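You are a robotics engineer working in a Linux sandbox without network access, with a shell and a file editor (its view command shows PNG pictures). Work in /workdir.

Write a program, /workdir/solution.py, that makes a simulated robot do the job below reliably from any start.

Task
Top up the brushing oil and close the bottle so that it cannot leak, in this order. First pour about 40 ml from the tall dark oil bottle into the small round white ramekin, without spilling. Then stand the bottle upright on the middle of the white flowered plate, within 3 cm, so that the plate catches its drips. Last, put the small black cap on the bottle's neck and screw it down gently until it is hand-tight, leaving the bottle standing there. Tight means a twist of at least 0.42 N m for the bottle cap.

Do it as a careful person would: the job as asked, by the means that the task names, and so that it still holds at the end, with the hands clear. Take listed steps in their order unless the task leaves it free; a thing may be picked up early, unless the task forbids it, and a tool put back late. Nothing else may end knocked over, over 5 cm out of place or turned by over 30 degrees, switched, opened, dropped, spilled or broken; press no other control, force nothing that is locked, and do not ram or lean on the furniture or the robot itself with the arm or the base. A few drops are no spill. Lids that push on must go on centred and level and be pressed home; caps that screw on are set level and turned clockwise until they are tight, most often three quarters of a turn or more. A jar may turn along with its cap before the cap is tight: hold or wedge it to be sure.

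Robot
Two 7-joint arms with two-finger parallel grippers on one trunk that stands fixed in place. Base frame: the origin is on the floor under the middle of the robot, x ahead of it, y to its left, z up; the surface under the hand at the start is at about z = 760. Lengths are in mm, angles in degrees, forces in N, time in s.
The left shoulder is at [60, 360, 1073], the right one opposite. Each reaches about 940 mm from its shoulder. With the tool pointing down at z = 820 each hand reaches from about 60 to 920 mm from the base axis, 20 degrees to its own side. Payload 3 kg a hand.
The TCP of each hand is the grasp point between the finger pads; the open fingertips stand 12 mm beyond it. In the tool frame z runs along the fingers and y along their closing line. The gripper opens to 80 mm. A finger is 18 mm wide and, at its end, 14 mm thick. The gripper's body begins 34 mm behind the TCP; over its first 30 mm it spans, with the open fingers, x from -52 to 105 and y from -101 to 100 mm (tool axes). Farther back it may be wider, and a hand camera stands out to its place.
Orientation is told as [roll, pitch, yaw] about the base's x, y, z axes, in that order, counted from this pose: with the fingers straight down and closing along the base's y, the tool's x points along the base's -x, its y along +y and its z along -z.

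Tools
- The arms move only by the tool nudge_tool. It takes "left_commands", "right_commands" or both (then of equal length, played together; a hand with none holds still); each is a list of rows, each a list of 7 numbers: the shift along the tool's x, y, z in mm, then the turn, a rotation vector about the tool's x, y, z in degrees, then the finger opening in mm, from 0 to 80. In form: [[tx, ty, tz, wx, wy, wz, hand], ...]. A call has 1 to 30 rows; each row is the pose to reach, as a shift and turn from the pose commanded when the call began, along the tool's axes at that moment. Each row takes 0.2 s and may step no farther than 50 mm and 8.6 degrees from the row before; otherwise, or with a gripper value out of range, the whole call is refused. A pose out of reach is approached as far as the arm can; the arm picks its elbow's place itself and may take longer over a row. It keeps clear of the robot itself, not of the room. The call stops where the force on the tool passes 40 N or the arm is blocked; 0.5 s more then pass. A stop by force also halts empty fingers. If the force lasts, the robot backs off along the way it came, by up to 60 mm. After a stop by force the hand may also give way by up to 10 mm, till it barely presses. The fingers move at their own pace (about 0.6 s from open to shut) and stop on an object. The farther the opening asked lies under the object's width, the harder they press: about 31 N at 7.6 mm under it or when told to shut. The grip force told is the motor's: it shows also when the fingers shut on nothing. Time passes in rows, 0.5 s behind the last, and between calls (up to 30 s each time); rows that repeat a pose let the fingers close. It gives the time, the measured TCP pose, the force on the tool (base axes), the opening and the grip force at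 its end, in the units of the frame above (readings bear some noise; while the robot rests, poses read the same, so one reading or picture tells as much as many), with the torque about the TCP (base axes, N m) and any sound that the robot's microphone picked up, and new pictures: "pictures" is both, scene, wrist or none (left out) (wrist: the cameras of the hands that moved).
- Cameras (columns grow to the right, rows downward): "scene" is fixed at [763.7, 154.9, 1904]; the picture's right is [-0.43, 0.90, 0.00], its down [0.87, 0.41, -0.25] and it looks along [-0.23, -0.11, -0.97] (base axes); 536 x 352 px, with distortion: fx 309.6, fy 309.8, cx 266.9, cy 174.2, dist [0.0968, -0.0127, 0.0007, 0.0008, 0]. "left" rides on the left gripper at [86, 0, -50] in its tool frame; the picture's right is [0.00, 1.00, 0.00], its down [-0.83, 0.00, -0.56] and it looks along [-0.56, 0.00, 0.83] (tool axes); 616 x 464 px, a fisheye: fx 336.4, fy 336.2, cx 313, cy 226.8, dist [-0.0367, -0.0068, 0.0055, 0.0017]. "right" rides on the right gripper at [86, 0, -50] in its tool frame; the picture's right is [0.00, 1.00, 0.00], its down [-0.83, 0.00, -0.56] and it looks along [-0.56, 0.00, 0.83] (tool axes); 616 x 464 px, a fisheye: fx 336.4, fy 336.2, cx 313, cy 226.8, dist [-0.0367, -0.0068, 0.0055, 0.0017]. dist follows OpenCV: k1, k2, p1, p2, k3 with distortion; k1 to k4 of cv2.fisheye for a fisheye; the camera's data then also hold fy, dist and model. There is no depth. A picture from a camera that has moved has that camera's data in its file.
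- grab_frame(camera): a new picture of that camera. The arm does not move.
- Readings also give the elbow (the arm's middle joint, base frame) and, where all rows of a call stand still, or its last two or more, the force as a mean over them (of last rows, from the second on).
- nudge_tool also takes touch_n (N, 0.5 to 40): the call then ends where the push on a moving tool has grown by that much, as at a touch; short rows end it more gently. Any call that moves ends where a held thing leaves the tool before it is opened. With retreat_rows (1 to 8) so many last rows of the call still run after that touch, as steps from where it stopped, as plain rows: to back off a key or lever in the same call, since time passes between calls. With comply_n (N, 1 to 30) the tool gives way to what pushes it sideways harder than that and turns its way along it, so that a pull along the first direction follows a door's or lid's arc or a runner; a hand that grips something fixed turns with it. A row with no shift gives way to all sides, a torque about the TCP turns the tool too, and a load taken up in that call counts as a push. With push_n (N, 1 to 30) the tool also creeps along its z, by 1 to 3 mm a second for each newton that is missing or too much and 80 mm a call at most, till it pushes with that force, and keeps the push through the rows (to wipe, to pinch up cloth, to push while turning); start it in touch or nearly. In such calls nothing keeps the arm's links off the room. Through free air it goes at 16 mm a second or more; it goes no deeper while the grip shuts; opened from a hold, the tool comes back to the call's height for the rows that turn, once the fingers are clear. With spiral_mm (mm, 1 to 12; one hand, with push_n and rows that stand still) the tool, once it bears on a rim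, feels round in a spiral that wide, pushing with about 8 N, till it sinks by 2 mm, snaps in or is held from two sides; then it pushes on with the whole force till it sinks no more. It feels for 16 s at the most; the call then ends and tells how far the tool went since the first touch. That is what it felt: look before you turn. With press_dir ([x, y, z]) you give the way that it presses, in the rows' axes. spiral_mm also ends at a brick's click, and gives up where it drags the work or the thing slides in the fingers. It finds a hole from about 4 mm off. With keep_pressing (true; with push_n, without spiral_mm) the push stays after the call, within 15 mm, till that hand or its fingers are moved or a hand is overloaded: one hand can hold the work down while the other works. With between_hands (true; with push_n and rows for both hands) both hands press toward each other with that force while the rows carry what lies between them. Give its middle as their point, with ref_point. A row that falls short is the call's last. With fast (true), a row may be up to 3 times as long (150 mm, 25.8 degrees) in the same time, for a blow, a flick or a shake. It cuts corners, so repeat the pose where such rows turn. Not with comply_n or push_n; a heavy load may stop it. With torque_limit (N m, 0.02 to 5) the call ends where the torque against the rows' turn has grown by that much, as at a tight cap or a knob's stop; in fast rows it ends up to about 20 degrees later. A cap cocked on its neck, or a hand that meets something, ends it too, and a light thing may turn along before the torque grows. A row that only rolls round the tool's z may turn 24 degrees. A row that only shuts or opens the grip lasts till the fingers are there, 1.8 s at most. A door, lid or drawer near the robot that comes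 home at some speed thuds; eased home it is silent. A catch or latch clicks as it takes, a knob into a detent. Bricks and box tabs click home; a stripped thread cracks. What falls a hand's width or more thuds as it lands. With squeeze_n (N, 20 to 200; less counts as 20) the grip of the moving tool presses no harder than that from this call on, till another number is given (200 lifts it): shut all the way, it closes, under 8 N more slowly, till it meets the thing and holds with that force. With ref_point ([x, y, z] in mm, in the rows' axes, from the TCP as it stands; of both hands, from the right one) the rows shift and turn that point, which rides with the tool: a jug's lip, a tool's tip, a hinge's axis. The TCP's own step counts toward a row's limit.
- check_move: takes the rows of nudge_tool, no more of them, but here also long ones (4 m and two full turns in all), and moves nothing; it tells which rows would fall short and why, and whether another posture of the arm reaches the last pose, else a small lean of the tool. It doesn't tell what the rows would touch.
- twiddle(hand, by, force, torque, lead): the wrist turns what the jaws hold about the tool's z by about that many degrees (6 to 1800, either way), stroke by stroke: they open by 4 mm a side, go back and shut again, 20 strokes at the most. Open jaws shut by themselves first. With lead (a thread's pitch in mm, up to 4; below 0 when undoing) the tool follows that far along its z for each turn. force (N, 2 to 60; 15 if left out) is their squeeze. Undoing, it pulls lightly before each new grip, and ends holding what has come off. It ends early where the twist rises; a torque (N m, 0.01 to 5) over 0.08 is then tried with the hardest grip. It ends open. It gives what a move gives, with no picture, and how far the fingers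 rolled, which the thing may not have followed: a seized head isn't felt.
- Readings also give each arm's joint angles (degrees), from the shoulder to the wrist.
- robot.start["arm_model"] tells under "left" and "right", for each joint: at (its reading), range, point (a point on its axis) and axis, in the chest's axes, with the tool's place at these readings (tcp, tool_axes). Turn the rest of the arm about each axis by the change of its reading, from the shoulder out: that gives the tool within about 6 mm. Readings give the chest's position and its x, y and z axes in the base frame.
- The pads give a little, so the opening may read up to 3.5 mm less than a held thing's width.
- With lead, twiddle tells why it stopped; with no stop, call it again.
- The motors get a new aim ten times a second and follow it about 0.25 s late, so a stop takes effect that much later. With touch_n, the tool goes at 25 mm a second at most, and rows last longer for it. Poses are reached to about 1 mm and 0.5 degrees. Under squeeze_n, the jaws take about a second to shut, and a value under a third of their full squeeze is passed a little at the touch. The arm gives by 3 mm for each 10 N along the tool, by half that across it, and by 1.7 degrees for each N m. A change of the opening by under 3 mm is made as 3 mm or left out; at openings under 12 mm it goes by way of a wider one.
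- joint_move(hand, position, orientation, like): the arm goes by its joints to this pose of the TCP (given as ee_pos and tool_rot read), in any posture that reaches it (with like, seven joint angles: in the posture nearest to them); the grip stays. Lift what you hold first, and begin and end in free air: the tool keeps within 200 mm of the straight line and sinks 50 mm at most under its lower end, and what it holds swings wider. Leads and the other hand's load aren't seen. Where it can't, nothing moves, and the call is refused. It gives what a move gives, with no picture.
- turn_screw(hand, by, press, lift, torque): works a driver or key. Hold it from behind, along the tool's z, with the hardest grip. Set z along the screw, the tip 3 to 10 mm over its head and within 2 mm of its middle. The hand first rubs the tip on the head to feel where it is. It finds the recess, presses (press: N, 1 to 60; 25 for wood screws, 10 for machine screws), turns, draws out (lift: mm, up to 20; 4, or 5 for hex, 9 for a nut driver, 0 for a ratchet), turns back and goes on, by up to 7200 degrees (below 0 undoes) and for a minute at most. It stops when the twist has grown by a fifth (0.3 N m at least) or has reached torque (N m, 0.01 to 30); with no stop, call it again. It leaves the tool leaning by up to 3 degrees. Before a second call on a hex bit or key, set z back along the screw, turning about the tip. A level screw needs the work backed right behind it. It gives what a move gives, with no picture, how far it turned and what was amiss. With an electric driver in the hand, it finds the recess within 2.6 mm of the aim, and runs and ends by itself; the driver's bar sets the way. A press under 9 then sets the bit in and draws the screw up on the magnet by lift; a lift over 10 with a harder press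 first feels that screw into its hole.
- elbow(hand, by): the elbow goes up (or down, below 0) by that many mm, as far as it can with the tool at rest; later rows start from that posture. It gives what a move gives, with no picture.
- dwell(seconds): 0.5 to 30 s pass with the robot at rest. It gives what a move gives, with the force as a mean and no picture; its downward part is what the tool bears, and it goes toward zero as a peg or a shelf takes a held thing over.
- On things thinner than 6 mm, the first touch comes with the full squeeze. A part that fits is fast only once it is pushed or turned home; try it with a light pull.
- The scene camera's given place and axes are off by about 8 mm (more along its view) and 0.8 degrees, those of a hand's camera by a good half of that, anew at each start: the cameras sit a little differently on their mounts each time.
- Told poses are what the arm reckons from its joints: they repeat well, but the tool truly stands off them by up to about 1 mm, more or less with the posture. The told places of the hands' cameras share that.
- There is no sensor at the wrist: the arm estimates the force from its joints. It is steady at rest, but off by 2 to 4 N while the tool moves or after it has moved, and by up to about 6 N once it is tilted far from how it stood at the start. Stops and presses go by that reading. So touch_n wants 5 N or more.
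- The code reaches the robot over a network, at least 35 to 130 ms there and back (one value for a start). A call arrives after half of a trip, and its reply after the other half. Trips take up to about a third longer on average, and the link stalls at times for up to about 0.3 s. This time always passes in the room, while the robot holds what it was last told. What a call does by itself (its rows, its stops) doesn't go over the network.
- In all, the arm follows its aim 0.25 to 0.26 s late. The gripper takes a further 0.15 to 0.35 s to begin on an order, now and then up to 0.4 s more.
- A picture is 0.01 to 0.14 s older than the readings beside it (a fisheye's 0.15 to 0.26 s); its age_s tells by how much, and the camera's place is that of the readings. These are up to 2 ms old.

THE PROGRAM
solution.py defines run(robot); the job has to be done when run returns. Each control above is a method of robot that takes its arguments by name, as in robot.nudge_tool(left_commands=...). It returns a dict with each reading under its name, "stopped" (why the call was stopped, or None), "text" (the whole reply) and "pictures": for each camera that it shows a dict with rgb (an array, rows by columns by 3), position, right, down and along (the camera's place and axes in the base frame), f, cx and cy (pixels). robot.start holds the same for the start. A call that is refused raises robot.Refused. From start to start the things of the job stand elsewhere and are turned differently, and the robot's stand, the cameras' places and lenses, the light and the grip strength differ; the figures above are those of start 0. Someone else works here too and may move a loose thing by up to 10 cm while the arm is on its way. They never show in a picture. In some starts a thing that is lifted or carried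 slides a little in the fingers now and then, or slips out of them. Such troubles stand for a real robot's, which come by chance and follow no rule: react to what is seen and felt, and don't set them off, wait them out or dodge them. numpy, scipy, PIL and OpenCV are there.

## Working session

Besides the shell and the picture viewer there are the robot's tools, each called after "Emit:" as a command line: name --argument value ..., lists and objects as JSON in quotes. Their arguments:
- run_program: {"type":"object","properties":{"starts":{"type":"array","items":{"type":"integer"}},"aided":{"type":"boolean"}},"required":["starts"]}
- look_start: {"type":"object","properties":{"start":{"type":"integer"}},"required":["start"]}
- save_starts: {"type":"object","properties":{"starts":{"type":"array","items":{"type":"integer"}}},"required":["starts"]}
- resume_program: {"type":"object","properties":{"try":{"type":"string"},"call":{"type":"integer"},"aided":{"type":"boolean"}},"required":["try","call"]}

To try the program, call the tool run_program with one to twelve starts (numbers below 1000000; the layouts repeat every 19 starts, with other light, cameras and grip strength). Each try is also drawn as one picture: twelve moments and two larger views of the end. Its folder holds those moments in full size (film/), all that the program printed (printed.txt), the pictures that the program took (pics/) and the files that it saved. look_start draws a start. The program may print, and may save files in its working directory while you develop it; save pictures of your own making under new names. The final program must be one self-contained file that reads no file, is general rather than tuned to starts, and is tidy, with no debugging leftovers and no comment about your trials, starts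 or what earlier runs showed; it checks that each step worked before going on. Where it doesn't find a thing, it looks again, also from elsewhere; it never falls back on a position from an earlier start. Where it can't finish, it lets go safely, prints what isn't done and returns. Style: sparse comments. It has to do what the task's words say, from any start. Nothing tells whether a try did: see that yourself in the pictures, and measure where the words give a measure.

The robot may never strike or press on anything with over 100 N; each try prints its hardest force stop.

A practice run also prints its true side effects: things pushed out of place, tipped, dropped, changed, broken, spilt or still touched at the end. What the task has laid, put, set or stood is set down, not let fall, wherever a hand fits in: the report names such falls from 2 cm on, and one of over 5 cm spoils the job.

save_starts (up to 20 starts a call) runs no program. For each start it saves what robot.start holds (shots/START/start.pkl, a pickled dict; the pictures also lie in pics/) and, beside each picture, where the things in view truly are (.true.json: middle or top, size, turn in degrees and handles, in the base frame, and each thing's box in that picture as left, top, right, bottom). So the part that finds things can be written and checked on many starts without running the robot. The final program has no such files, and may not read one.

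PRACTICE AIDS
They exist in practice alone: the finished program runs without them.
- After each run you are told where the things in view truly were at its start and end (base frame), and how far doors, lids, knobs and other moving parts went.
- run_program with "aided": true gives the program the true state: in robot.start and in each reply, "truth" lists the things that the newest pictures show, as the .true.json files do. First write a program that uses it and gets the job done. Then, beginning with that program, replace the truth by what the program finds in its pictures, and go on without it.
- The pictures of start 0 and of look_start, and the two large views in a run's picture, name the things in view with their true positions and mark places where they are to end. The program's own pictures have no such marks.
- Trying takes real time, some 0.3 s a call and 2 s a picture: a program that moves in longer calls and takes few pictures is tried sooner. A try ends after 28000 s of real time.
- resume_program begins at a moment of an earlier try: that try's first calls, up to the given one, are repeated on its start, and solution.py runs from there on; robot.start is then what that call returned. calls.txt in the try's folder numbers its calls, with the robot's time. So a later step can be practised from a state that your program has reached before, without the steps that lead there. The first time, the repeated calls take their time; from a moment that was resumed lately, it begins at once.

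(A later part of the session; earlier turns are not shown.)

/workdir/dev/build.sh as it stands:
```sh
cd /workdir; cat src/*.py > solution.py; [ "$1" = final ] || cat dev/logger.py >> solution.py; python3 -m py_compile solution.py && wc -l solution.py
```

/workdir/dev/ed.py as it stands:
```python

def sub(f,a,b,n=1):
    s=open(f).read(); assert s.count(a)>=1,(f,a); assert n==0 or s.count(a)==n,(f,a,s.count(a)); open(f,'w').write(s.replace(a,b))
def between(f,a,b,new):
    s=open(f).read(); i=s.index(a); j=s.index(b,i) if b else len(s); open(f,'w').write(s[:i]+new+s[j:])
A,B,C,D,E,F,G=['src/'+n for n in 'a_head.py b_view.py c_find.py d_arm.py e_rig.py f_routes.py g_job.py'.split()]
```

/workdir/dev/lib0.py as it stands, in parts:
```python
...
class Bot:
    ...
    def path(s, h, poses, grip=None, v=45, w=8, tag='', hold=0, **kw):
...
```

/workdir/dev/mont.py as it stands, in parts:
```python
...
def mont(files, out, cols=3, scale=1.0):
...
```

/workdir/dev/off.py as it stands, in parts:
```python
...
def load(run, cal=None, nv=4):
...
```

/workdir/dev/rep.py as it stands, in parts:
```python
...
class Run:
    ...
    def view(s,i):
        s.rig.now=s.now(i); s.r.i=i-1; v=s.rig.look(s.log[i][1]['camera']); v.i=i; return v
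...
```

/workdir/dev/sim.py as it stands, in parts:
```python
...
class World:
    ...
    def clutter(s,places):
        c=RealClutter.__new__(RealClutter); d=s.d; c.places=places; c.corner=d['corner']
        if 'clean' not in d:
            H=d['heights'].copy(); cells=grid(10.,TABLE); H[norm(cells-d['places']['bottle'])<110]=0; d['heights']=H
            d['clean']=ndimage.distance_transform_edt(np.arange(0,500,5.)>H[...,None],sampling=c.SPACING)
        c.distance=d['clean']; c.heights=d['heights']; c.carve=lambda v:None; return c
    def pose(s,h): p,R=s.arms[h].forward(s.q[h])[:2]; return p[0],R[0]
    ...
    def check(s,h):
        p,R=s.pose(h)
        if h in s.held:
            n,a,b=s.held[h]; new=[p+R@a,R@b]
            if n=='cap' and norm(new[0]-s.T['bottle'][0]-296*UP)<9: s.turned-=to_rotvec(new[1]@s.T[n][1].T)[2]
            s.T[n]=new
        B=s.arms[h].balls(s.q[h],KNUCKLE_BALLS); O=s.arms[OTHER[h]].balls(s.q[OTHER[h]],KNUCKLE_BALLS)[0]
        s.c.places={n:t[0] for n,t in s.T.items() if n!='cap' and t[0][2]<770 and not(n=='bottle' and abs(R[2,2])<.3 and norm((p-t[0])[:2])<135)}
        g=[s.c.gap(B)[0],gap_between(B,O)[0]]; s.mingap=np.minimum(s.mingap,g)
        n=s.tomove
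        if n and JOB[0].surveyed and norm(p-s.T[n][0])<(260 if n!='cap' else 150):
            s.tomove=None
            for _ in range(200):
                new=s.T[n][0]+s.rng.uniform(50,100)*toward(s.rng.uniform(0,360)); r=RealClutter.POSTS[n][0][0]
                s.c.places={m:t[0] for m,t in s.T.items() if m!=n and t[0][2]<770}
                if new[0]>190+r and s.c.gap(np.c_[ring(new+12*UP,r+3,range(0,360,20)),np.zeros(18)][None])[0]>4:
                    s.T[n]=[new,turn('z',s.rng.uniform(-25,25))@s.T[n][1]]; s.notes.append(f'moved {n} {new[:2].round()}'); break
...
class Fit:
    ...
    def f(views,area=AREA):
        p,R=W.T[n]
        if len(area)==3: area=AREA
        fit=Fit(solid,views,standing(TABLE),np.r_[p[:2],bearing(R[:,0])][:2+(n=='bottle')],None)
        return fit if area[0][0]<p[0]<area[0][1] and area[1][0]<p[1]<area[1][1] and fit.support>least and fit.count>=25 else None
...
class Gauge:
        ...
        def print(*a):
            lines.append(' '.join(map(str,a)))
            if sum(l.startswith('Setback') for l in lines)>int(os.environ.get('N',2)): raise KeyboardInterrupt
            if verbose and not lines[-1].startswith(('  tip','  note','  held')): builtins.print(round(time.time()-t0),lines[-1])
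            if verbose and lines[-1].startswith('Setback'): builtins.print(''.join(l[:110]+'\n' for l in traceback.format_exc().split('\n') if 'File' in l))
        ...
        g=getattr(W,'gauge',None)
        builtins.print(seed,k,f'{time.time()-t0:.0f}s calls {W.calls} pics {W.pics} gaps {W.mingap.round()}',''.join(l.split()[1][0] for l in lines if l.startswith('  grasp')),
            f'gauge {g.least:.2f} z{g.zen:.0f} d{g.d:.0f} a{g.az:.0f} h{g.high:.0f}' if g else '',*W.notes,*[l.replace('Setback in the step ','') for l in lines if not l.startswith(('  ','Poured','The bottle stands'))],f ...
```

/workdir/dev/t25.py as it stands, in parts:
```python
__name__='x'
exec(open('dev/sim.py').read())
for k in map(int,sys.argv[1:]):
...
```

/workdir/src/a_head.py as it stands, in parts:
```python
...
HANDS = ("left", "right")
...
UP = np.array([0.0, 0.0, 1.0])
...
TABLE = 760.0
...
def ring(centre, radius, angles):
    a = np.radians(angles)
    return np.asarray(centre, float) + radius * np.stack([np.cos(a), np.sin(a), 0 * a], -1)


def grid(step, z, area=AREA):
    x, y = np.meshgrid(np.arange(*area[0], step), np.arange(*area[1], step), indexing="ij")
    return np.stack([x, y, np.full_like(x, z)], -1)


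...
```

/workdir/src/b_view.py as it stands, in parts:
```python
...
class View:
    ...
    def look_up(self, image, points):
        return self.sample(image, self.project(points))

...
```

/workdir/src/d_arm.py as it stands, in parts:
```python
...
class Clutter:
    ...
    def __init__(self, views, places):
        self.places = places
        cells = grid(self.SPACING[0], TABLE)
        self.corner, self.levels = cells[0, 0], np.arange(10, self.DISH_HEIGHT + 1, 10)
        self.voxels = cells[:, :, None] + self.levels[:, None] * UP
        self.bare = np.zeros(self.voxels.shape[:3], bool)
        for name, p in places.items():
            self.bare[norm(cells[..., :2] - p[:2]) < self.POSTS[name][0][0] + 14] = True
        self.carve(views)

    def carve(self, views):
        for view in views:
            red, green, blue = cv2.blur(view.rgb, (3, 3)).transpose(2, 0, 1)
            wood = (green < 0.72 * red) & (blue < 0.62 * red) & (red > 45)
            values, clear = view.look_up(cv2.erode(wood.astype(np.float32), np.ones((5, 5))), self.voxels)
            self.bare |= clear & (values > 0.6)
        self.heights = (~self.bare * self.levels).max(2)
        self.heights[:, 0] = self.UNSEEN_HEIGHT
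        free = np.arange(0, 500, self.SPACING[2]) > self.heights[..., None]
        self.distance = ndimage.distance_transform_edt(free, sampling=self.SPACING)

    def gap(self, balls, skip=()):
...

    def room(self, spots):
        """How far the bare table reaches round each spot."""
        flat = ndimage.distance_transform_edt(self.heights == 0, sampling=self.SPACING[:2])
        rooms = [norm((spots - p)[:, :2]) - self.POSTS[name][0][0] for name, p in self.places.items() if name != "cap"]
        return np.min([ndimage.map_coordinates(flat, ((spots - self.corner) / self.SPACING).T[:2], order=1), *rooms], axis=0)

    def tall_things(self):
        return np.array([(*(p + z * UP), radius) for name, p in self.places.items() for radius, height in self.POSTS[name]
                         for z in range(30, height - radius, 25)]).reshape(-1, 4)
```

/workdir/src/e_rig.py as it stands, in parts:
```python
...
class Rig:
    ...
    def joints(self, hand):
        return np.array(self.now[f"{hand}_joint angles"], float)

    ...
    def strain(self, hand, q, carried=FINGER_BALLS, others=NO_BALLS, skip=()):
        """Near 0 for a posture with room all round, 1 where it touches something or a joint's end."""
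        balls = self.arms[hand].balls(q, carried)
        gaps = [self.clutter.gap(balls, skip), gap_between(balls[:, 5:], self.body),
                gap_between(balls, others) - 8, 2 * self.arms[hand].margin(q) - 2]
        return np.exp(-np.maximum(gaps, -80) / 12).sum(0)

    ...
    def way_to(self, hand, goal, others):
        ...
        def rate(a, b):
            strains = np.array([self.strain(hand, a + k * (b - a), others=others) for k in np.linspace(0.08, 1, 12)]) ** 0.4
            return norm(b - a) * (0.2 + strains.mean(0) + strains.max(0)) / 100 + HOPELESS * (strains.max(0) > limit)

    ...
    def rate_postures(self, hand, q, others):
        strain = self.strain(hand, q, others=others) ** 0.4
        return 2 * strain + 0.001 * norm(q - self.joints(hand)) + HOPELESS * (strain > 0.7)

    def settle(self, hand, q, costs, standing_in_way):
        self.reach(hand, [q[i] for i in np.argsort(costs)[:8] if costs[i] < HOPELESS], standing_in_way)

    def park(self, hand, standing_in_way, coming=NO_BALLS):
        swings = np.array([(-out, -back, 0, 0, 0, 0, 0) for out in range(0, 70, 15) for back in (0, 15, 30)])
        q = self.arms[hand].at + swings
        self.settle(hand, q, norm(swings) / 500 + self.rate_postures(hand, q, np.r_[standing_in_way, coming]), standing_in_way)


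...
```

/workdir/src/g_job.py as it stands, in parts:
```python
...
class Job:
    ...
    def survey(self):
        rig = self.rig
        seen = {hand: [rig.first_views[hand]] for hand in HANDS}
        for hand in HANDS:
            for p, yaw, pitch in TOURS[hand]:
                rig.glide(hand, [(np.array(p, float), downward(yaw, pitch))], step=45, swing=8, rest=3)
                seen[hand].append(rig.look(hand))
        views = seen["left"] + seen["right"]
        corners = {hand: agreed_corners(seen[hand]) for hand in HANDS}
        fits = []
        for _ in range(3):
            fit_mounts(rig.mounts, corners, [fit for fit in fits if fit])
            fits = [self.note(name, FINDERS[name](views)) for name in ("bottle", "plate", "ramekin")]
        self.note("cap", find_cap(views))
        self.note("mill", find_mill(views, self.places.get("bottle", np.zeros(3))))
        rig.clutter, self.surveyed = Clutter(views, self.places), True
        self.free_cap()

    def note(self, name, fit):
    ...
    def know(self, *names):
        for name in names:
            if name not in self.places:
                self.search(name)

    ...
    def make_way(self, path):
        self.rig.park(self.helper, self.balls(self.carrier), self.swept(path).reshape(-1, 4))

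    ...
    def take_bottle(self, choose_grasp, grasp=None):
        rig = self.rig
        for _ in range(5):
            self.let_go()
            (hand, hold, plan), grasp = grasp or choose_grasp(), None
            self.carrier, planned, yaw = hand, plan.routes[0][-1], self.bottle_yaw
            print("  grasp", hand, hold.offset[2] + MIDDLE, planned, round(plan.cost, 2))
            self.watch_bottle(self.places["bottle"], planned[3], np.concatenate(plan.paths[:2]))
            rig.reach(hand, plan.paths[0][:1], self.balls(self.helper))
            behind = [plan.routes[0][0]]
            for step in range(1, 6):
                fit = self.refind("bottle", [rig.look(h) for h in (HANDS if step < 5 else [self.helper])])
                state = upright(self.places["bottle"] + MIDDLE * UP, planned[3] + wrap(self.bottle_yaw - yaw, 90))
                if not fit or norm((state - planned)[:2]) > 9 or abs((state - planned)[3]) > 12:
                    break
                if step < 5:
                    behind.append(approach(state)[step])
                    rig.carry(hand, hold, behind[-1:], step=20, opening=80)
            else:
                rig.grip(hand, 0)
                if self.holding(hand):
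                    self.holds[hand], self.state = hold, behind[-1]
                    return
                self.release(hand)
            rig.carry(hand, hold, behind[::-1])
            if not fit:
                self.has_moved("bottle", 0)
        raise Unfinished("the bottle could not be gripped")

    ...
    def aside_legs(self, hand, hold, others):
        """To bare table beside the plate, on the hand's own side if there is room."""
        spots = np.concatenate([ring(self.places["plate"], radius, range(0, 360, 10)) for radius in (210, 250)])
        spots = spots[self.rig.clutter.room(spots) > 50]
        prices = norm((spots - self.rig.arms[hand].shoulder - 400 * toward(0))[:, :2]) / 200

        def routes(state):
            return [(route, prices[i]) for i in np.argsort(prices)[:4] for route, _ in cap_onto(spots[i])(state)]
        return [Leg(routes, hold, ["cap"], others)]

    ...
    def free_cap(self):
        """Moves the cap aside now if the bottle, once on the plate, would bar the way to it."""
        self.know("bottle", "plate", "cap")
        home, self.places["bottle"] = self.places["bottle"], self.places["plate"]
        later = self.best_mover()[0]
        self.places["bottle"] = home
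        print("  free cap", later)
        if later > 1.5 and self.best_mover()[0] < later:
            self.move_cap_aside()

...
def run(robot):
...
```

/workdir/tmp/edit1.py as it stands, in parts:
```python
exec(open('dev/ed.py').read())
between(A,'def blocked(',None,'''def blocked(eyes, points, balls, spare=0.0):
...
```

```bash
cd /workdir && export OMP_NUM_THREADS=1 OPENBLAS_NUM_THREADS=1 && python3 - <<'EOF'
exec(open('dev/ed.py').read())
sub('dev/sim.py',"s.mingap=np.minimum(s.mingap,g)\n","s.mingap=np.minimum(s.mingap,g)\n        if min(g)<0:\n            w='HIT '+'<'.join(f.name for f in traceback.extract_stack()[::-1] if 'g_job' in f.filename)\n            if w not in s.notes: s.notes.append(w)\n")
EOF
python3 dev/sim.py 0 6 > tmp/a.txt &
cat > dev/t30.py <<'E'
exec(open('dev/off.py').read())
runs={int(r.split('start')[1])%19:os.path.basename(r) for r in sorted(glob.glob('runs/01[023]_start*'))}
ims=[]
for k in (2,6,9,12,18,13):
    cal,views,truth=load(runs[k],{n:np.zeros(6) for n in (*HANDS,'scene')})
    use=[v for v in views if v.name!='scene'][:8]
    spots=grid(10.,TABLE,((200,900),(-500,500)))
    discs=spots.reshape(-1,1,3)+np.concatenate([ring((0,0,0),r,range(0,360,15)) for r in range(6,50,7)])
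    best=np.full(len(discs),9.)
    for v in use:
        val,c=v.look_up(np.log(cv2.GaussianBlur(v.rgb[...,1],(0,0),1.5)+30),discs)
        best=np.minimum(best,np.where(c.all(1),np.ptp(val,axis=1),9))
    best=best.reshape(spots.shape[:2])
    pts=grid(2.5,TABLE,((200,900),(-500,500))); st=[]
    for v in use:
        val,c=v.look_up(v.rgb,pts); val[~c]=np.nan; st.append(val)
    with warnings.catch_warnings():
        warnings.simplefilter('ignore'); im=np.ascontiguousarray(np.nan_to_num(np.nanmedian(st,0))[...,::-1]).astype(np.uint8)
    for th,col in ((.15,(0,255,0)),(.25,(255,255,0))):
        H=cv2.resize((best<th).astype(np.uint8),None,fx=4,fy=4,interpolation=cv2.INTER_NEAREST)
        cv2.drawContours(im,cv2.findContours(H,cv2.RETR_LIST,cv2.CHAIN_APPROX_NONE)[0],-1,col,1)
    ims.append(im)
mont(ims,'tmp/m.png',3)
E
python3 dev/t30.py; wait; cat tmp/a.txt
```

```text
0 6 38s calls 159 pics 79 gaps [-33. -50.] lr gauge 1.00 z36 d354 a60 h56 HIT watch<watch_bottle<take_bottle<close_bottle<run HIT take_bottle<close_bottle<run The cap is tight at 0.60 N m after 350 degrees. Done.
```

View /workdir/tmp/m.png

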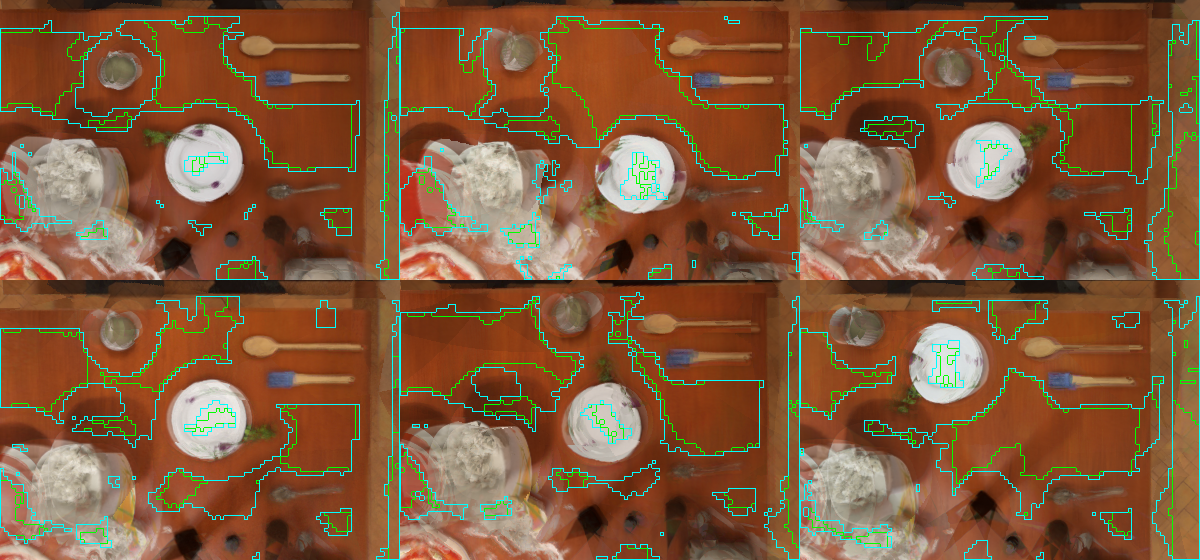

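```bash
cd /workdir && export OMP_NUM_THREADS=1 OPENBLAS_NUM_THREADS=1 && python3 - <<'EOF'
exec(open('dev/ed.py').read())
between(D,'    def room(','    def tall_things','''    def bare_spots(self, spots):
        """The spots that some view showed as even wood, and where nothing stands now."""
        discs = spots[:, None] + np.concatenate([ring((0, 0, 0), radius, range(0, 360, 15)) for radius in range(6, 50, 7)])
        seen = [view.look_up(cv2.GaussianBlur(view.rgb[..., 1], (0, 0), 1.5), discs) for view in self.views]
        even = np.any([clear.all(1) & (np.ptp(np.log(green + 30), axis=1) < 0.2) for green, clear in seen], axis=0)
        return spots[even & (self.gap(np.c_[spots + 45 * UP, np.full(len(spots), 42)][:, None], ["cap"]) > 0)]

''')
sub(D,'''        self.places = places
        cells''','''        self.places, self.views = places, []
        cells''')
sub(D,'''    def carve(self, views):
''','''    def carve(self, views):
        self.views += views
''')
sub(G,'''        spots = spots[self.rig.clutter.room(spots) > 50]
''','''        spots = self.rig.clutter.bare_spots(spots)
''')
sub('dev/sim.py',"c.heights=d['heights']; c.carve","c.heights=d['heights']; c.bare_spots=lambda p:p[c.gap(np.c_[p+90*UP,np.full(len(p),88)][:,None],['cap'])>0]; c.carve")
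EOF
cat > tmp/dbg.py <<'E'
__name__='x'
exec(open('dev/sim.py').read())
o=Rig.way_to
def w(s,hand,goal,others):
    r=o(s,hand,goal,others)
    if r:
        q=[s.joints(hand)]+list(r); st=[s.strain(hand,np.linspace(a,b,100),others=others).max() for a,b in zip(q,q[1:])]
        builtins.print(hand,np.round(s.strain(hand,np.array([q[0],q[-1]]),others=others),2),np.round(st,2),[int(abs(a-b).max()) for a,b in zip(q,q[1:])])
    return r
Rig.way_to=w
W=World(6,0); print=lambda *a:None; run(W); builtins.print(W.notes)
E
python3 tmp/dbg.py
```

```text
left [0. 0.] [0.] [51]
right [0.01 0.  ] [0.01 0.   0.  ] [30, 41, 3]
left [0.  0.3] [0.  0.  0.3] [5, 28, 10]
right [0. 0.] [0.] [168]
left [0.02 0.  ] [0.02 0.   0.  ] [16, 34, 93]
right [0. 0.] [0.] [168]
right [0. 0.] [0.] [55]
right [0. 0.] [0.] [40]
right [0. 0.] [0.] [121]
right [0. 0.] [0.] [121]
left [0. 0.] [0.   0.01 0.  ] [38, 25, 32]
right [0. 0.] [0. 0. 0.] [8, 23, 34]
left [  0.   127.81] [  0.     0.   127.81] [7, 29, 28]
right [127.81   0.01] [127.81  13.52   0.01] [42, 36, 67]
left [0.   0.01] [0.   0.02 0.01] [5, 16, 4]
left [0. 0.] [0. 0. 0.] [17, 25, 31]
left [0. 0.] [0.] [147]
right [0. 0.] [0. 0. 0.] [33, 36, 6]
['HIT watch<watch_bottle<take_bottle<close_bottle<run', 'HIT take_bottle<close_bottle<run']
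```

```bash
cd /workdir && export OMP_NUM_THREADS=1 OPENBLAS_NUM_THREADS=1 && python3 - <<'EOF'
exec(open('dev/ed.py').read())
sub(E,'''    def settle(self, hand, q, costs, standing_in_way):
''','''    def settle(self, hand, q, costs, standing_in_way):
        costs = costs + self.rate_postures(hand, q, standing_in_way)
''')
sub(E,'self.rate_postures(hand, q, np.r_[standing_in_way, coming])','self.rate_postures(hand, q, coming)')
sub(E,'return 2 * strain + 0.001 * norm','return 1.5 * strain + 0.0005 * norm')
sub(E,'''            strains = np.array([self.strain(hand, a + k * (b - a), others=others) for k in np.linspace(0.08, 1, 12)]) ** 0.4''','''            strains = np.array([self.strain(hand, a + k * (b - a), others=others) for k in np.linspace(0.06, 1, 16)]) ** 0.4''')
sub(G,'''            self.carrier, planned, yaw = hand,''','''            if hand == self.helper:
                self.make_way(None)
            self.carrier, planned, yaw = hand,''')
sub('dev/sim.py',"'Poured','The bottle stands'))","'Poured','The bottle stands','The cap is tight'))")
sub('dev/sim.py',"''.join(l.split()[1][0] for l in lines if l.startswith('  grasp')),","''.join(l.split()[1][0] if l.startswith('  grasp') else 'c' for l in lines if l.startswith(('  grasp','  set down cap'))),")
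EOF
(timeout 560 python3 dev/sim.py 0 0 1 2 3 4 5 6 7 8 9 > tmp/a.txt & timeout 560 python3 dev/sim.py 0 10 11 12 13 14 15 16 17 18 > tmp/b.txt; wait; cat tmp/a.txt tmp/b.txt | cut -c1-320)
```

```text
0 0 32s calls 138 pics 76 gaps [18. 23.] lr gauge 1.00 z36 d354 a80 h75 Done.
0 1 26s calls 127 pics 78 gaps [18. 23.] rr gauge 1.00 z46 d348 a60 h56 Done.
0 2 57s calls 154 pics 79 gaps [ 7. 23.] crr gauge 1.00 z45 d288 a80 h74 Done.
0 3 38s calls 140 pics 78 gaps [22. 23.] rr gauge 1.00 z36 d354 a-60 h56 Done.
0 4 43s calls 134 pics 77 gaps [20. 21.] rr gauge 1.00 z35 d294 a-60 h56 Done.
0 5 39s calls 140 pics 76 gaps [28. 23.] lr gauge 1.00 z36 d354 a60 h75 Done.
0 6 35s calls 162 pics 79 gaps [ 3. 23.] clr gauge 1.00 z36 d354 a60 h56 Done.
0 7 34s calls 131 pics 77 gaps [13. 18.] rr gauge 1.00 z36 d354 a-60 h56 Done.
0 8 24s calls 125 pics 76 gaps [18. 14.] lr gauge 1.00 z35 d294 a80 h56 Done.
0 9 21s calls 144 pics 78 gaps [ 5. 21.] ll gauge 1.00 z36 d354 a80 h82 Done.
0 10 34s calls 139 pics 76 gaps [16. 21.] lr gauge 1.00 z36 d354 a80 h56 Done.
0 11 27s calls 136 pics 78 gaps [ 5. 21.] rr gauge 1.00 z46 d348 a-60 h56 Done.
0 12 37s calls 158 pics 79 gaps [10. 21.] lcr gauge 1.00 z36 d354 a60 h75 Done.
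0 13 27s calls 167 pics 83 gaps [24. 12.] rl gauge 1.00 z35 d294 a-80 h56 'look over the table': the cap was not found. Done.
0 14 42s calls 129 pics 77 gaps [16. 12.] rl gauge 1.00 z36 d354 a-60 h56 Done.
0 15 40s calls 149 pics 76 gaps [20. 21.] lr gauge 1.00 z46 d348 a80 h68 Done.
0 16 29s calls 133 pics 76 gaps [ 7. 23.] lr gauge 1.00 z45 d288 a60 h56 Done.
0 17 36s calls 136 pics 76 gaps [24. 19.] rr gauge 1.00 z36 d354 a-60 h56 Done.
0 18 45s calls 167 pics 79 gaps [ 7. 21.] lcr gauge 1.00 z46 d348 a-100 h56 Done.
```

```bash
cd /workdir && python3 - <<'EOF'
exec(open('dev/ed.py').read())
sub(G,'''        self.know("bottle", "plate", "cap")
        home,''','''        home,''')
sub(G,'''        self.free_cap()
''','''        if {"bottle", "plate", "cap"} <= self.places.keys():
            self.free_cap()
''')
EOF
sh dev/build.sh
```

```text
1634 solution.py
```

Emit:
run_program --starts '[39,40,44,47,50,54]' --aided true

```text
start 39: the program ran to its end; ended at 349 s after 206 calls; force stops 0; side effects: none; picture: runs/021_start39/film.png
truly, at the start (base frame, mm): olive oil bottle middle [811.0, -42.0, 913.0], turned 139.0 degrees; oil dish middle [440.0, -475.0, 783.0], turned 171.0 degrees; plate top [442.0, -88.0, 765.0], turned -10.0 degrees
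truly, at the end (base frame, mm): olive oil bottle middle [442.0, -87.0, 918.0], turned -104.0 degrees; oil dish middle [440.0, -475.0, 783.0], turned 172.0 degrees; bottle cap middle [442.0, -87.0, 1066.0], turned 94.0 degrees
Poured 40 ml.
The bottle stands 1 mm from the plate's middle.
The cap is tight at 0.60 N m after 355 degrees.
The bottle stands 3 mm from the plate's middle.
Done.
real 930

start 40: the program ran to its end; ended at 419 s after 252 calls; force stops 0; side effects: none; picture: runs/021_start40/film.png
truly, at the start (base frame, mm): olive oil bottle middle [832.0, -59.0, 913.0], turned -128.0 degrees; oil dish middle [380.0, -202.0, 783.0], turned 36.0 degrees; plate top [606.0, 11.0, 765.0], turned -155.0 degrees; mozzarella piece middle [621.0, -313.0, 801.0], turned -56.0 degrees; mozzarella piece middle [613.0, -342.0, 805.0], turned -89.0 degrees; mozzarella piece middle [582.0, -295.0, 794.0], turned -80.0 degrees; mozzarella piece middle [584.0, -319.0, 795.0], turned -87.0 degrees; square bowl middle [634.0, -285.0, 804.0], turned -90.0 degrees; mozzarella piece middle [603.0, -292.0, 791.0], turned -92.0 degrees; mozzarella piece middle [638.0, -348.0, 798.0], turned -91.0 degrees; mozzarella piece middle [599.0, -265.0, 790.0], turned -100.0 degrees; mozzarella piece middle [660.0, -320.0, 795.0], turned -106.0 degrees; mozzarella piece middle [597.0, -335.0, 784.0], turned -98.0 degrees; mozzarella piece middle [628.0, -313.0, 786.0], turned -84.0 degrees; mozzarella piece middle [613.0, -285.0, 778.0], turned -104.0 degrees; mozzarella piece middle [670.0, -293.0, 787.0], turned -174.0 degrees
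truly, at the end (base frame, mm): olive oil bottle middle [604.0, 12.0, 918.0], turned -133.0 degrees; oil dish middle [380.0, -202.0, 783.0], turned 36.0 degrees; plate top [606.0, 11.0, 765.0], turned -155.0 degrees; bottle cap middle [604.0, 12.0, 1066.0], turned 152.0 degrees; mozzarella piece middle [621.0, -313.0, 801.0], turned -56.0 degrees; mozzarella piece middle [613.0, -342.0, 805.0], turned -89.0 degrees; mozzarella piece middle [582.0, -295.0, 794.0], turned -80.0 degrees; mozzarella piece middle [584.0, -319.0, 795.0], turned -87.0 degrees; square bowl middle [634.0, -285.0, 804.0], turned -90.0 degrees; mozzarella piece middle [603.0, -292.0, 791.0], turned -92.0 degrees; mozzarella piece middle [638.0, -348.0, 798.0], turned -91.0 degrees; mozzarella piece middle [599.0, -265.0, 790.0], turned -100.0 degrees; mozzarella piece middle [660.0, -320.0, 795.0], turned -106.0 degrees; mozzarella piece middle [597.0, -335.0, 784.0], turned -98.0 degrees; mozzarella piece middle [628.0, -313.0, 786.0], turned -84.0 degrees; mozzarella piece middle [613.0, -285.0, 778.0], turned -104.0 degrees
Poured 44 ml.
The bottle stands 1 mm from the plate's middle.
The cap is tight at 0.60 N m after 350 degrees.
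The bottle stands 4 mm from the plate's middle.
Done.
real 985

start 44: the program ran to its end; ended at 507 s after 323 calls; force stops 0; side effects: none; picture: runs/021_start44/film.png
truly, at the start (base frame, mm): olive oil bottle middle [828.0, 52.0, 913.0], turned 111.0 degrees; oil dish middle [336.0, -211.0, 783.0], turned -105.0 degrees; plate top [628.0, 92.0, 765.0], turned -91.0 degrees; mozzarella piece middle [613.0, -292.0, 805.0], turned -89.0 degrees; mozzarella piece middle [582.0, -245.0, 794.0], turned -80.0 degrees; mozzarella piece middle [621.0, -263.0, 801.0], turned -56.0 degrees; mozzarella piece middle [584.0, -269.0, 795.0], turned -87.0 degrees
truly, at the end (base frame, mm): olive oil bottle middle [628.0, 91.0, 918.0], turned 118.0 degrees; oil dish middle [336.0, -211.0, 783.0], turned -105.0 degrees; plate top [628.0, 92.0, 765.0], turned -91.0 degrees; bottle cap middle [628.0, 91.0, 1066.0], turned 56.0 degrees; mozzarella piece middle [613.0, -292.0, 805.0], turned -89.0 degrees; mozzarella piece middle [582.0, -245.0, 794.0], turned -80.0 degrees; mozzarella piece middle [621.0, -263.0, 801.0], turned -56.0 degrees; mozzarella piece middle [584.0, -269.0, 795.0], turned -87.0 degrees
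Poured 41 ml.
The bottle stands 0 mm from the plate's middle.
The cap is tight at 0.60 N m after 384 degrees.
The bottle stands 1 mm from the plate's middle.
Done.
real 1027

start 47: the program ran to its end; ended at 563 s after 333 calls; force stops 0; side effects: none; picture: runs/021_start47/film.png
truly, at the start (base frame, mm): olive oil bottle middle [773.0, -65.0, 913.0], turned 21.0 degrees; oil dish middle [370.0, -117.0, 783.0], turned -163.0 degrees; plate top [598.0, -28.0, 765.0], turned 84.0 degrees
truly, at the end (base frame, mm): olive oil bottle middle [598.0, -33.0, 918.0], turned 41.0 degrees; oil dish middle [370.0, -117.0, 783.0], turned -163.0 degrees; plate top [598.0, -28.0, 765.0], turned 84.0 degrees; bottle cap middle [598.0, -33.0, 1066.0], turned -73.0 degrees
Setback in the step 'pour the oil': the bottle could not be gripped.
Poured 44 ml.
The bottle stands 2 mm from the plate's middle.
The cap is tight at 0.60 N m after 362 degrees.
The bottle stands 5 mm from the plate's middle.
Done.
real 1141

start 50: the program ran to its end; ended at 485 s after 330 calls; force stops 0; side effects: none; picture: runs/021_start50/film.png
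truly, at the start (base frame, mm): olive oil bottle middle [851.0, -31.0, 913.0], turned 112.0 degrees; oil dish middle [334.0, -206.0, 783.0], turned -173.0 degrees; plate top [547.0, 19.0, 765.0], turned 40.0 degrees; mozzarella piece middle [632.0, -295.0, 794.0], turned -80.0 degrees; mozzarella piece middle [634.0, -319.0, 795.0], turned -87.0 degrees; mozzarella piece middle [671.0, -313.0, 801.0], turned -56.0 degrees; mozzarella piece middle [663.0, -342.0, 805.0], turned -89.0 degrees; mozzarella piece middle [653.0, -292.0, 791.0], turned -92.0 degrees
truly, at the end (base frame, mm): olive oil bottle middle [549.0, 15.0, 918.0], turned 121.0 degrees; oil dish middle [334.0, -206.0, 783.0], turned -173.0 degrees; bottle cap middle [549.0, 15.0, 1066.0], turned -22.0 degrees; mozzarella piece middle [632.0, -295.0, 794.0], turned -80.0 degrees; mozzarella piece middle [634.0, -319.0, 795.0], turned -87.0 degrees; mozzarella piece middle [671.0, -313.0, 801.0], turned -56.0 degrees; mozzarella piece middle [663.0, -342.0, 805.0], turned -89.0 degrees; mozzarella piece middle [653.0, -292.0, 791.0], turned -92.0 degrees
Poured 44 ml.
The bottle stands 2 mm from the plate's middle.
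Setback in the step 'screw the cap on': the left arm was stopped: stopped in row 11 (left hand): the held thing left the tool; the commanded pose is now the measured one.
The cap is tight at 0.60 N m after 350 degrees.
The bottle stands 3 mm from the plate's middle.
Done.
real 1026

start 54: the program ran to its end; ended at 394 s after 237 calls; force stops 0; side effects: none; picture: runs/021_start54/film.png
truly, at the start (base frame, mm): olive oil bottle middle [833.0, -80.0, 913.0], turned 14.0 degrees; oil dish middle [314.0, 33.0, 783.0], turned 12.0 degrees; plate top [525.0, 12.0, 765.0], turned -60.0 degrees; mozzarella piece middle [621.0, -313.0, 801.0], turned -56.0 degrees; mozzarella piece middle [582.0, -295.0, 794.0], turned -80.0 degrees; square bowl middle [634.0, -285.0, 804.0], turned -90.0 degrees; mozzarella piece middle [613.0, -342.0, 805.0], turned -89.0 degrees; mozzarella piece middle [584.0, -319.0, 795.0], turned -87.0 degrees; mozzarella piece middle [599.0, -265.0, 790.0], turned -100.0 degrees; mozzarella piece middle [603.0, -292.0, 791.0], turned -92.0 degrees; mozzarella piece middle [638.0, -348.0, 798.0], turned -91.0 degrees; mozzarella piece middle [660.0, -320.0, 795.0], turned -106.0 degrees; mozzarella piece middle [628.0, -313.0, 786.0], turned -84.0 degrees; mozzarella piece middle [613.0, -285.0, 778.0], turned -104.0 degrees; mozzarella piece middle [597.0, -335.0, 784.0], turned -98.0 degrees; mozzarella piece middle [670.0, -293.0, 787.0], turned -174.0 degrees
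truly, at the end (base frame, mm): olive oil bottle middle [526.0, 10.0, 918.0], turned -104.0 degrees; oil dish middle [314.0, 33.0, 783.0], turned 12.0 degrees; plate top [525.0, 12.0, 765.0], turned -60.0 degrees; bottle cap middle [525.0, 10.0, 1066.0], turned -8.0 degrees; mozzarella piece middle [621.0, -313.0, 801.0], turned -56.0 degrees; mozzarella piece middle [582.0, -295.0, 794.0], turned -80.0 degrees; square bowl middle [634.0, -285.0, 804.0], turned -90.0 degrees; mozzarella piece middle [613.0, -342.0, 805.0], turned -89.0 degrees; mozzarella piece middle [584.0, -319.0, 795.0], turned -87.0 degrees; mozzarella piece middle [599.0, -265.0, 790.0], turned -100.0 degrees; mozzarella piece middle [603.0, -292.0, 791.0], turned -92.0 degrees; mozzarella piece middle [638.0, -348.0, 798.0], turned -91.0 degrees; mozzarella piece middle [660.0, -320.0, 795.0], turned -106.0 degrees; mozzarella piece middle [628.0, -313.0, 786.0], turned -84.0 degrees; mozzarella piece middle [613.0, -285.0, 778.0], turned -104.0 degrees; mozzarella piece middle [597.0, -335.0, 784.0], turned -98.0 degrees
Poured 40 ml.
The bottle stands 1 mm from the plate's middle.
The cap is tight at 0.60 N m after 354 degrees.
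The bottle stands 4 mm from the plate's middle.
Done.
real 971
```

```bash
cd /workdir; cp -r src bak/src_0725; for s in 47 50; do echo == $s; grep -v "  tip" runs/021_start$s/debug.txt | sed 's/array//; s/   */ /g' | cut -c1-170 | sed -n '7,$p'; done
```

```text
== 47
[14] note bottle (([773.3, -65.5, 25.1]), 0.93, 926)
[14] note plate (([596.6, -28.1]), 0.98, 436)
[14] note ramekin (([ 369.5, -116.7]), 0.92, 401)
[14] note cap (([799.3, 30.7]), 0.75, 197)
[14] note mill (([771., 141.]), 0.77, 622)
[14] free cap 1000.0
[16] grasp left 134.0 [773.3 -65.5 913. 25.1 0. 0. ] 2.24
[24] note bottle (([773.6, -65.8, 19.7]), 0.76, 329)
[27] note bottle (([774.4, -64.6, 107.7]), 0.75, 298)
[30] note bottle (([774.4, -64.8, 16. ]), 0.76, 255)
[33] note bottle (([774.5, -65.6, 12.8]), 0.71, 233)
[34] grasp left 134.0 [774.5 -65.6 913. 12.8 0. 0. ] 2.02
[39] note bottle (([774.5, -64.5, 20.7]), 0.95, 396)
[42] note bottle (([774.3, -64.2, 18. ]), 0.82, 318)
[45] note bottle (([774.6, -62.4, 28. ]), 0.88, 288)
[46] grasp left 134.0 [774.6 -62.4 913. 28. 0. 0. ] 2.09
[51] note bottle (([774.2, -66.3, 18.1]), 0.74, 319)
[54] note bottle (([774. , -64.8, 107.2]), 0.7, 274)
[57] note bottle (([774.6, -65.6, 102.8]), 0.82, 283)
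[58] grasp left 134.0 [774.6 -65.6 913. 12.8 0. 0. ] 1.88
[63] note bottle (([774.3, -63.8, 108.2]), 0.8, 339)
[66] note bottle (([774.1, -64.2, 107.4]), 0.79, 305)
[69] note bottle (([773.9, -61.9, 122.4]), 0.83, 275)
[70] grasp left 134.0 [773.9 -61.9 913. 32.4 0. 0. ] 2.21
[75] note bottle (([774.5, -64.8, 20.4]), 0.77, 325)
[76] Setback in the step 'pour the oil': the bottle could not be gripped.
[84] grasp left 134.0 [774.5 -64.8 913. 20.4 0. 0. ] 2.18
[96] note bottle (([774.2, -66. , 107.6]), 0.74, 314)
[99] note bottle (([773.8, -64.8, 15.1]), 0.68, 266)
[102] note bottle (([774.9, -66.2, 100.8]), 0.71, 244)
[105] note bottle (([770.4, -62.6, 36. ]), 0.63, 204)
[106] grasp left 134.0 [770.4 -62.6 913. 36. 0. 0. ] 2.29
[112] note bottle (([774.3, -64.5, 20.1]), 0.76, 326)
[113] grasp left 134.0 [774.3 -64.5 913. 20.1 0. 0. ] 1.97
[117] note bottle (([773.7, -64.3, 21.3]), 0.76, 330)
[120] note bottle (([773.5, -65.3, 107.2]), 0.67, 265)
[123] note bottle (([773.2, -64. , 21.6]), 0.77, 263)
[126] note bottle (([774.4, -66.3, 11.6]), 0.72, 236)
[128] note bottle (([772.4, -61.6, 18.1]), 0.81, 155)
[131] held [133.3 4.2 3. -0.7 3.1] [0.9] 169
[133] held [132.7 3.9 3. 0. 3.4] [0.91] 164
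[133] plan 5 5 1.59 [ 397.3 41.3 867.3 -100. 98. 40. ]
[143] note ramekin (([ 368.4, -114.9]), 0.78, 49)
[145] held [133.8 0.9 -3. 0.6 9. ] [0.88] 114
[146] note ramekin (([ 368.6, -115. ]), 0.79, 50)
[224] Poured 44 ml.
[224] plan 3 3 0.1 [ 596.6 -28.1 1043. 30. 0. 0. ]
[234] held [132.2 5.1 2. -0.6 7.2] [0.95] 164
[234] note plate (([598.6, -27.3]), 0.95, 61)
[236] held [133.2 5.5 3. 0.1 9. ] [0.98] 159
[236] note plate (([598.7, -27.7]), 0.86, 51)
[238] set down bottle stopped in row 8 (left hand): the force on the tool changed by as much as was asked; the c [598.8 -28.3 917.7]
[241] note bottle (([598.8, -29.3, 37.1]), 0.96, 189)
[241] The bottle stands 2 mm from the plate's middle.
[252] note cap (([798.9, 30.7]), 1.0, 63)
[252] steady option left 37.12630145131419 0.07 2.06 1000.07
[252] steady option left -52.87369854868581 0.25 2.06 3.46
[259] cap plan right 3.47 [ 0. 0. 18.8] [ 798.9 30.7 960. -100. 0. 0. ] [401.4 44.2 760. -85. 0. 0. ]
[260] note cap (([799.2, 31.4]), 1.0, 63)
[262] note cap (([798.6, 30.3]), 1.0, 63)
[264] note cap (([798.8, 30.1]), 1.0, 64)
[267] plan 2 1 2.38 [401.4 44.2 760. -85. 0. 0. ]
[270] set down cap stopped in row 15 (right hand): the force on the tool changed by as much as was asked; the [401.3 43.7 759.8]
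[272] steady option left 37.12630145131419 0.07 0.48 1000.07
[272] steady option right 127.12630145131419 0.09 0.55 1.17
[277] grasp right 188.0 [598.8 -29.3 918. 127.1 0. 0. ] 0.09
[285] note bottle (([596.8, -31.4, 37.8]), 0.8, 326)
[288] note bottle (([596.7, -31.4, 42.1]), 0.81, 379)
[291] note bottle (([596.5, -31.4, 38.6]), 0.81, 333)
[294] note bottle (([596.5, -31.5, 42.3]), 0.84, 287)
[296] note bottle (([599.1, -32. , 33.2]), 0.95, 191)
[298] note plate (([597.8, -28.2]), 0.85, 52)
[301] cap plan left 1.12 [ 0. 0. 15.] [401.3 43.7 960. -60. 0. 0. ] [ 599.1 -32. 1061. -100. 0. 0. ]
[302] note cap (([400.7, 44. ]), 1.0, 65)
[304] note cap (([400.9, 44.1]), 1.0, 67)
[306] note cap (([400.8, 44. ]), 1.0, 69)
[309] plan 2 2 0.87 [ 599.1 -32. 1061. -60. 0. 0. ]
[311] note bottle (([598.1, -33.2, 41.9]), 0.77, 165)
[314] seat 10.300456922325111 -0.39990861486694484 [ 0.6 -1.1 -0.2] [-0.8 2.2 -0.4]
[315] plan 2 1 0.66 [ 598.1 -33.2 1061. -100. 0. 0. ]
[318] first False 99.59969660135796 [-1. 1.6 5.5]
[319] twiddle the twist at the wrist rose to the torque asked for 361.59969660135795 [ 597.9 -32.2 1072.3]
[320] The cap is tight at 0.60 N m after 362 degrees.
[325] note bottle (([596.7, -33.4, 45.7]), 0.76, 166)
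[325] The bottle stands 5 mm from the plate's middle.
[333] Done.
== 50
[14] note bottle (([851.5, -32.6, 111.4]), 0.94, 858)
[14] note plate (([547.1, 18.2]), 0.98, 452)
[14] note ramekin (([ 334.4, -205.5]), 0.93, 335)
[14] note cap (([849.8, 79.3]), 0.88, 244)
[14] note mill (([820.2, 189.7]), 0.81, 644)
[14] free cap 1000.0
[16] grasp left 134.0 [851.5 -32.6 913. 21.4 0. 0. ] 1.98
[27] note bottle (([853.1, -31.1, 112.4]), 0.83, 345)
[30] note bottle (([852.6, -29.4, 112.8]), 0.91, 351)
[33] note bottle (([852.4, -29.5, 112.2]), 0.89, 289)
[36] note bottle (([852. , -32. , 101.7]), 0.88, 261)
[38] note bottle (([851.5, -31.1, 105.5]), 0.93, 144)
[41] held [166.8 4. 3. 0.3 3.8] [0.95] 159
[42] set down bottle stopped in row 5 (left hand): the force on the tool changed by as much as was asked; the c [851.6 -28.4 910.5]
[45] note bottle (([851.8, -30. , 13.3]), 0.91, 178)
[45] grasp left 134.0 [851.8 -30. 913. 13.3 0. 0. ] 1.66
[49] note bottle (([852.5, -28.7, 19.2]), 0.81, 340)
[52] note bottle (([852.3, -30.3, 20.1]), 0.9, 353)
[55] note bottle (([852.3, -30. , 19.7]), 0.89, 302)
[58] note bottle (([851.7, -32. , 10.2]), 0.9, 281)
[60] note bottle (([851.1, -33.2, 12.8]), 0.89, 139)
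[63] held [164.1 3.1 3. 0. 8.8] [0.93] 149
[64] set down bottle stopped in row 7 (left hand): the force on the tool changed by as much as was asked; the c [850.4 -29. 909.2]
[67] note bottle (([849.6, -32.2, 10.8]), 0.92, 189)
[67] grasp left 134.0 [849.6 -32.2 913. 10.8 0. 0. ] 1.86
[71] note bottle (([850.6, -29.7, 17.4]), 0.89, 372)
[74] note bottle (([850.8, -29.6, 16.7]), 0.89, 345)
[77] note bottle (([849.9, -31.2, 10.1]), 0.87, 288)
[80] note bottle (([850.5, -30.4, 17.3]), 0.87, 271)
[82] note bottle (([849.3, -34. , 10.2]), 0.86, 129)
[85] held [135.1 2.6 0.1 -0.3 4.8] [0.93] 135
[87] held [135.6 4.5 1.8 -0. -0.9] [0.95] 145
[87] plan 5 5 1.48 [ 414.7 -66.5 867.3 -120. 98. 40. ]
[97] note ramekin (([ 334.4, -205.5]), 0.97, 61)
[99] held [138.5 2.2 -3. -1.4 3.5] [0.88] 184
[100] note ramekin (([ 333.7, -205.8]), 0.95, 60)
[182] Poured 44 ml.
[182] plan 3 3 0.08 [ 547.1 18.2 1043. 30. 0. 0. ]
[190] held [133.6 4.4 1.3 -0.1 -3.8] [0.77, 0.77, 0.57, 0.48, 0.49] 136
[190] note plate (([548.1, 18.7]), 0.94, 59)
[192] held [134.9 2.8 0.8 0.2 -3. ] [0.8, 0.81, 0.83, 0.52, 0.46] 153
[192] note plate (([547.5, 17.3]), 0.87, 55)
[194] set down bottle stopped in row 8 (left hand): the force on the tool changed by as much as was asked; the c [548.5 16.5 917. ]
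[197] note bottle (([548.2, 15.6, 30.1]), 0.95, 191)
[197] The bottle stands 2 mm from the plate's middle.
[210] note cap (([852. , 78.5]), 1.0, 65)
[210] steady option right 120.09044273651261 0.06 1.59 1000.06
[210] steady option right -59.909557263487386 0.11 1.59 1000.11
[219] cap plan left 1.65 [ 0. 0. 18.3] [ 852. 78.5 960. -150. 0. 0. ] [547.5 267.3 760. -45. 0. 0. ]
[220] note cap (([850.2, 80.7]), 1.0, 62)
[222] note cap (([849.8, 80.3]), 1.0, 65)
[224] note cap (([850. , 80.6]), 1.0, 68)
[227] plan 2 1 0.83 [547.5 267.3 760. -45. 0. 0. ]
[230] set down cap stopped in row 15 (left hand): the force on the tool changed by as much as was asked; the [547.8 267.2 760.5]
[232] steady option right 120.09044273651261 0.07 0.46 1.04
[232] grasp right 188.0 [548.2 15.6 918. 120.1 0. 0. ] 0.07
[240] note bottle (([548.3, 16.2, 30.5]), 0.87, 345)
[243] note bottle (([548.7, 16. , 31.1]), 0.96, 436)
[246] note bottle (([548.9, 16.4, 31.1]), 0.99, 399)
[249] note bottle (([548.8, 16.3, 31.8]), 0.97, 337)
[251] note bottle (([548.2, 15.3, 30.9]), 0.97, 198)
[253] note plate (([546.4, 17.8]), 0.85, 52)
[255] cap plan left 1.02 [ 0. 0. 15.] [ 547.8 267.2 960. -140. 0. 0. ] [ 548.2 15.3 1061. -105. 0. 0. ]
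[256] note cap (([548.2, 267.3]), 1.0, 66)
[258] note cap (([548.1, 267.4]), 1.0, 68)
[260] note cap (([548.1, 267.4]), 1.0, 69)
[263] plan 2 2 0.85 [ 548.2 15.3 1061. -65. 0. 0. ]
[264] Setback in the step 'screw the cap on': the left arm was stopped: stopped in row 11 (left hand): the held thing left the tool; the commanded pose is now the measure
[276] note cap (([547.1, 221.6]), 1.0, 63)
[276] steady option right 120.86932457904777 0.07 0.49 1.07
[276] grasp right 188.0 [548.2 15.3 918. 120.9 0. 0. ] 0.07
[285] note bottle (([548.7, 16.5, 33.3]), 0.95, 379)
[288] note bottle (([548.5, 16.2, 31. ]), 0.94, 418)
[291] note bottle (([548.7, 16.3, 31.1]), 0.98, 399)
[294] note bottle (([548.6, 16.2, 32. ]), 0.98, 337)
[296] note bottle (([548. , 15.2, 31.4]), 0.97, 195)
[298] note plate (([546.1, 17.6]), 0.87, 54)
[301] cap plan left 1.07 [ 0. 0. 15.] [547.1 221.6 960. -40. 0. 0. ] [ 548. 15.2 1061. -110. 0. 0. ]
[302] note cap (([546.4, 221.6]), 1.0, 65)
[304] note cap (([546.8, 220.8]), 0.97, 66)
[306] note cap (([546.8, 220.9]), 1.0, 68)
[309] plan 2 2 0.86 [ 548. 15.2 1061. -70. 0. 0. ]
[311] note bottle (([548.3, 15.1, 31.7]), 0.8, 160)
[313] seat -0.6999086148668994 -0.6999086148668994 [-0.6 -0.1 -0.1] [ 0.1 -0.2 -0.7]
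[314] plan 2 1 0.67 [ 548.3 15.1 1061. -110. 0. 0. ]
[317] first False 99.49921452773174 [-1.4 1.5 5.4]
[318] twiddle the twist at the wrist rose to the torque asked for 350.49921452773174 [ 548.9 14.7 1072.9]
[319] The cap is tight at 0.60 N m after 350 degrees.
[324] note bottle (([548.2, 15.4, 31.6]), 0.81, 173)
[324] The bottle stands 3 mm from the plate's middle.
[330] Done.
```

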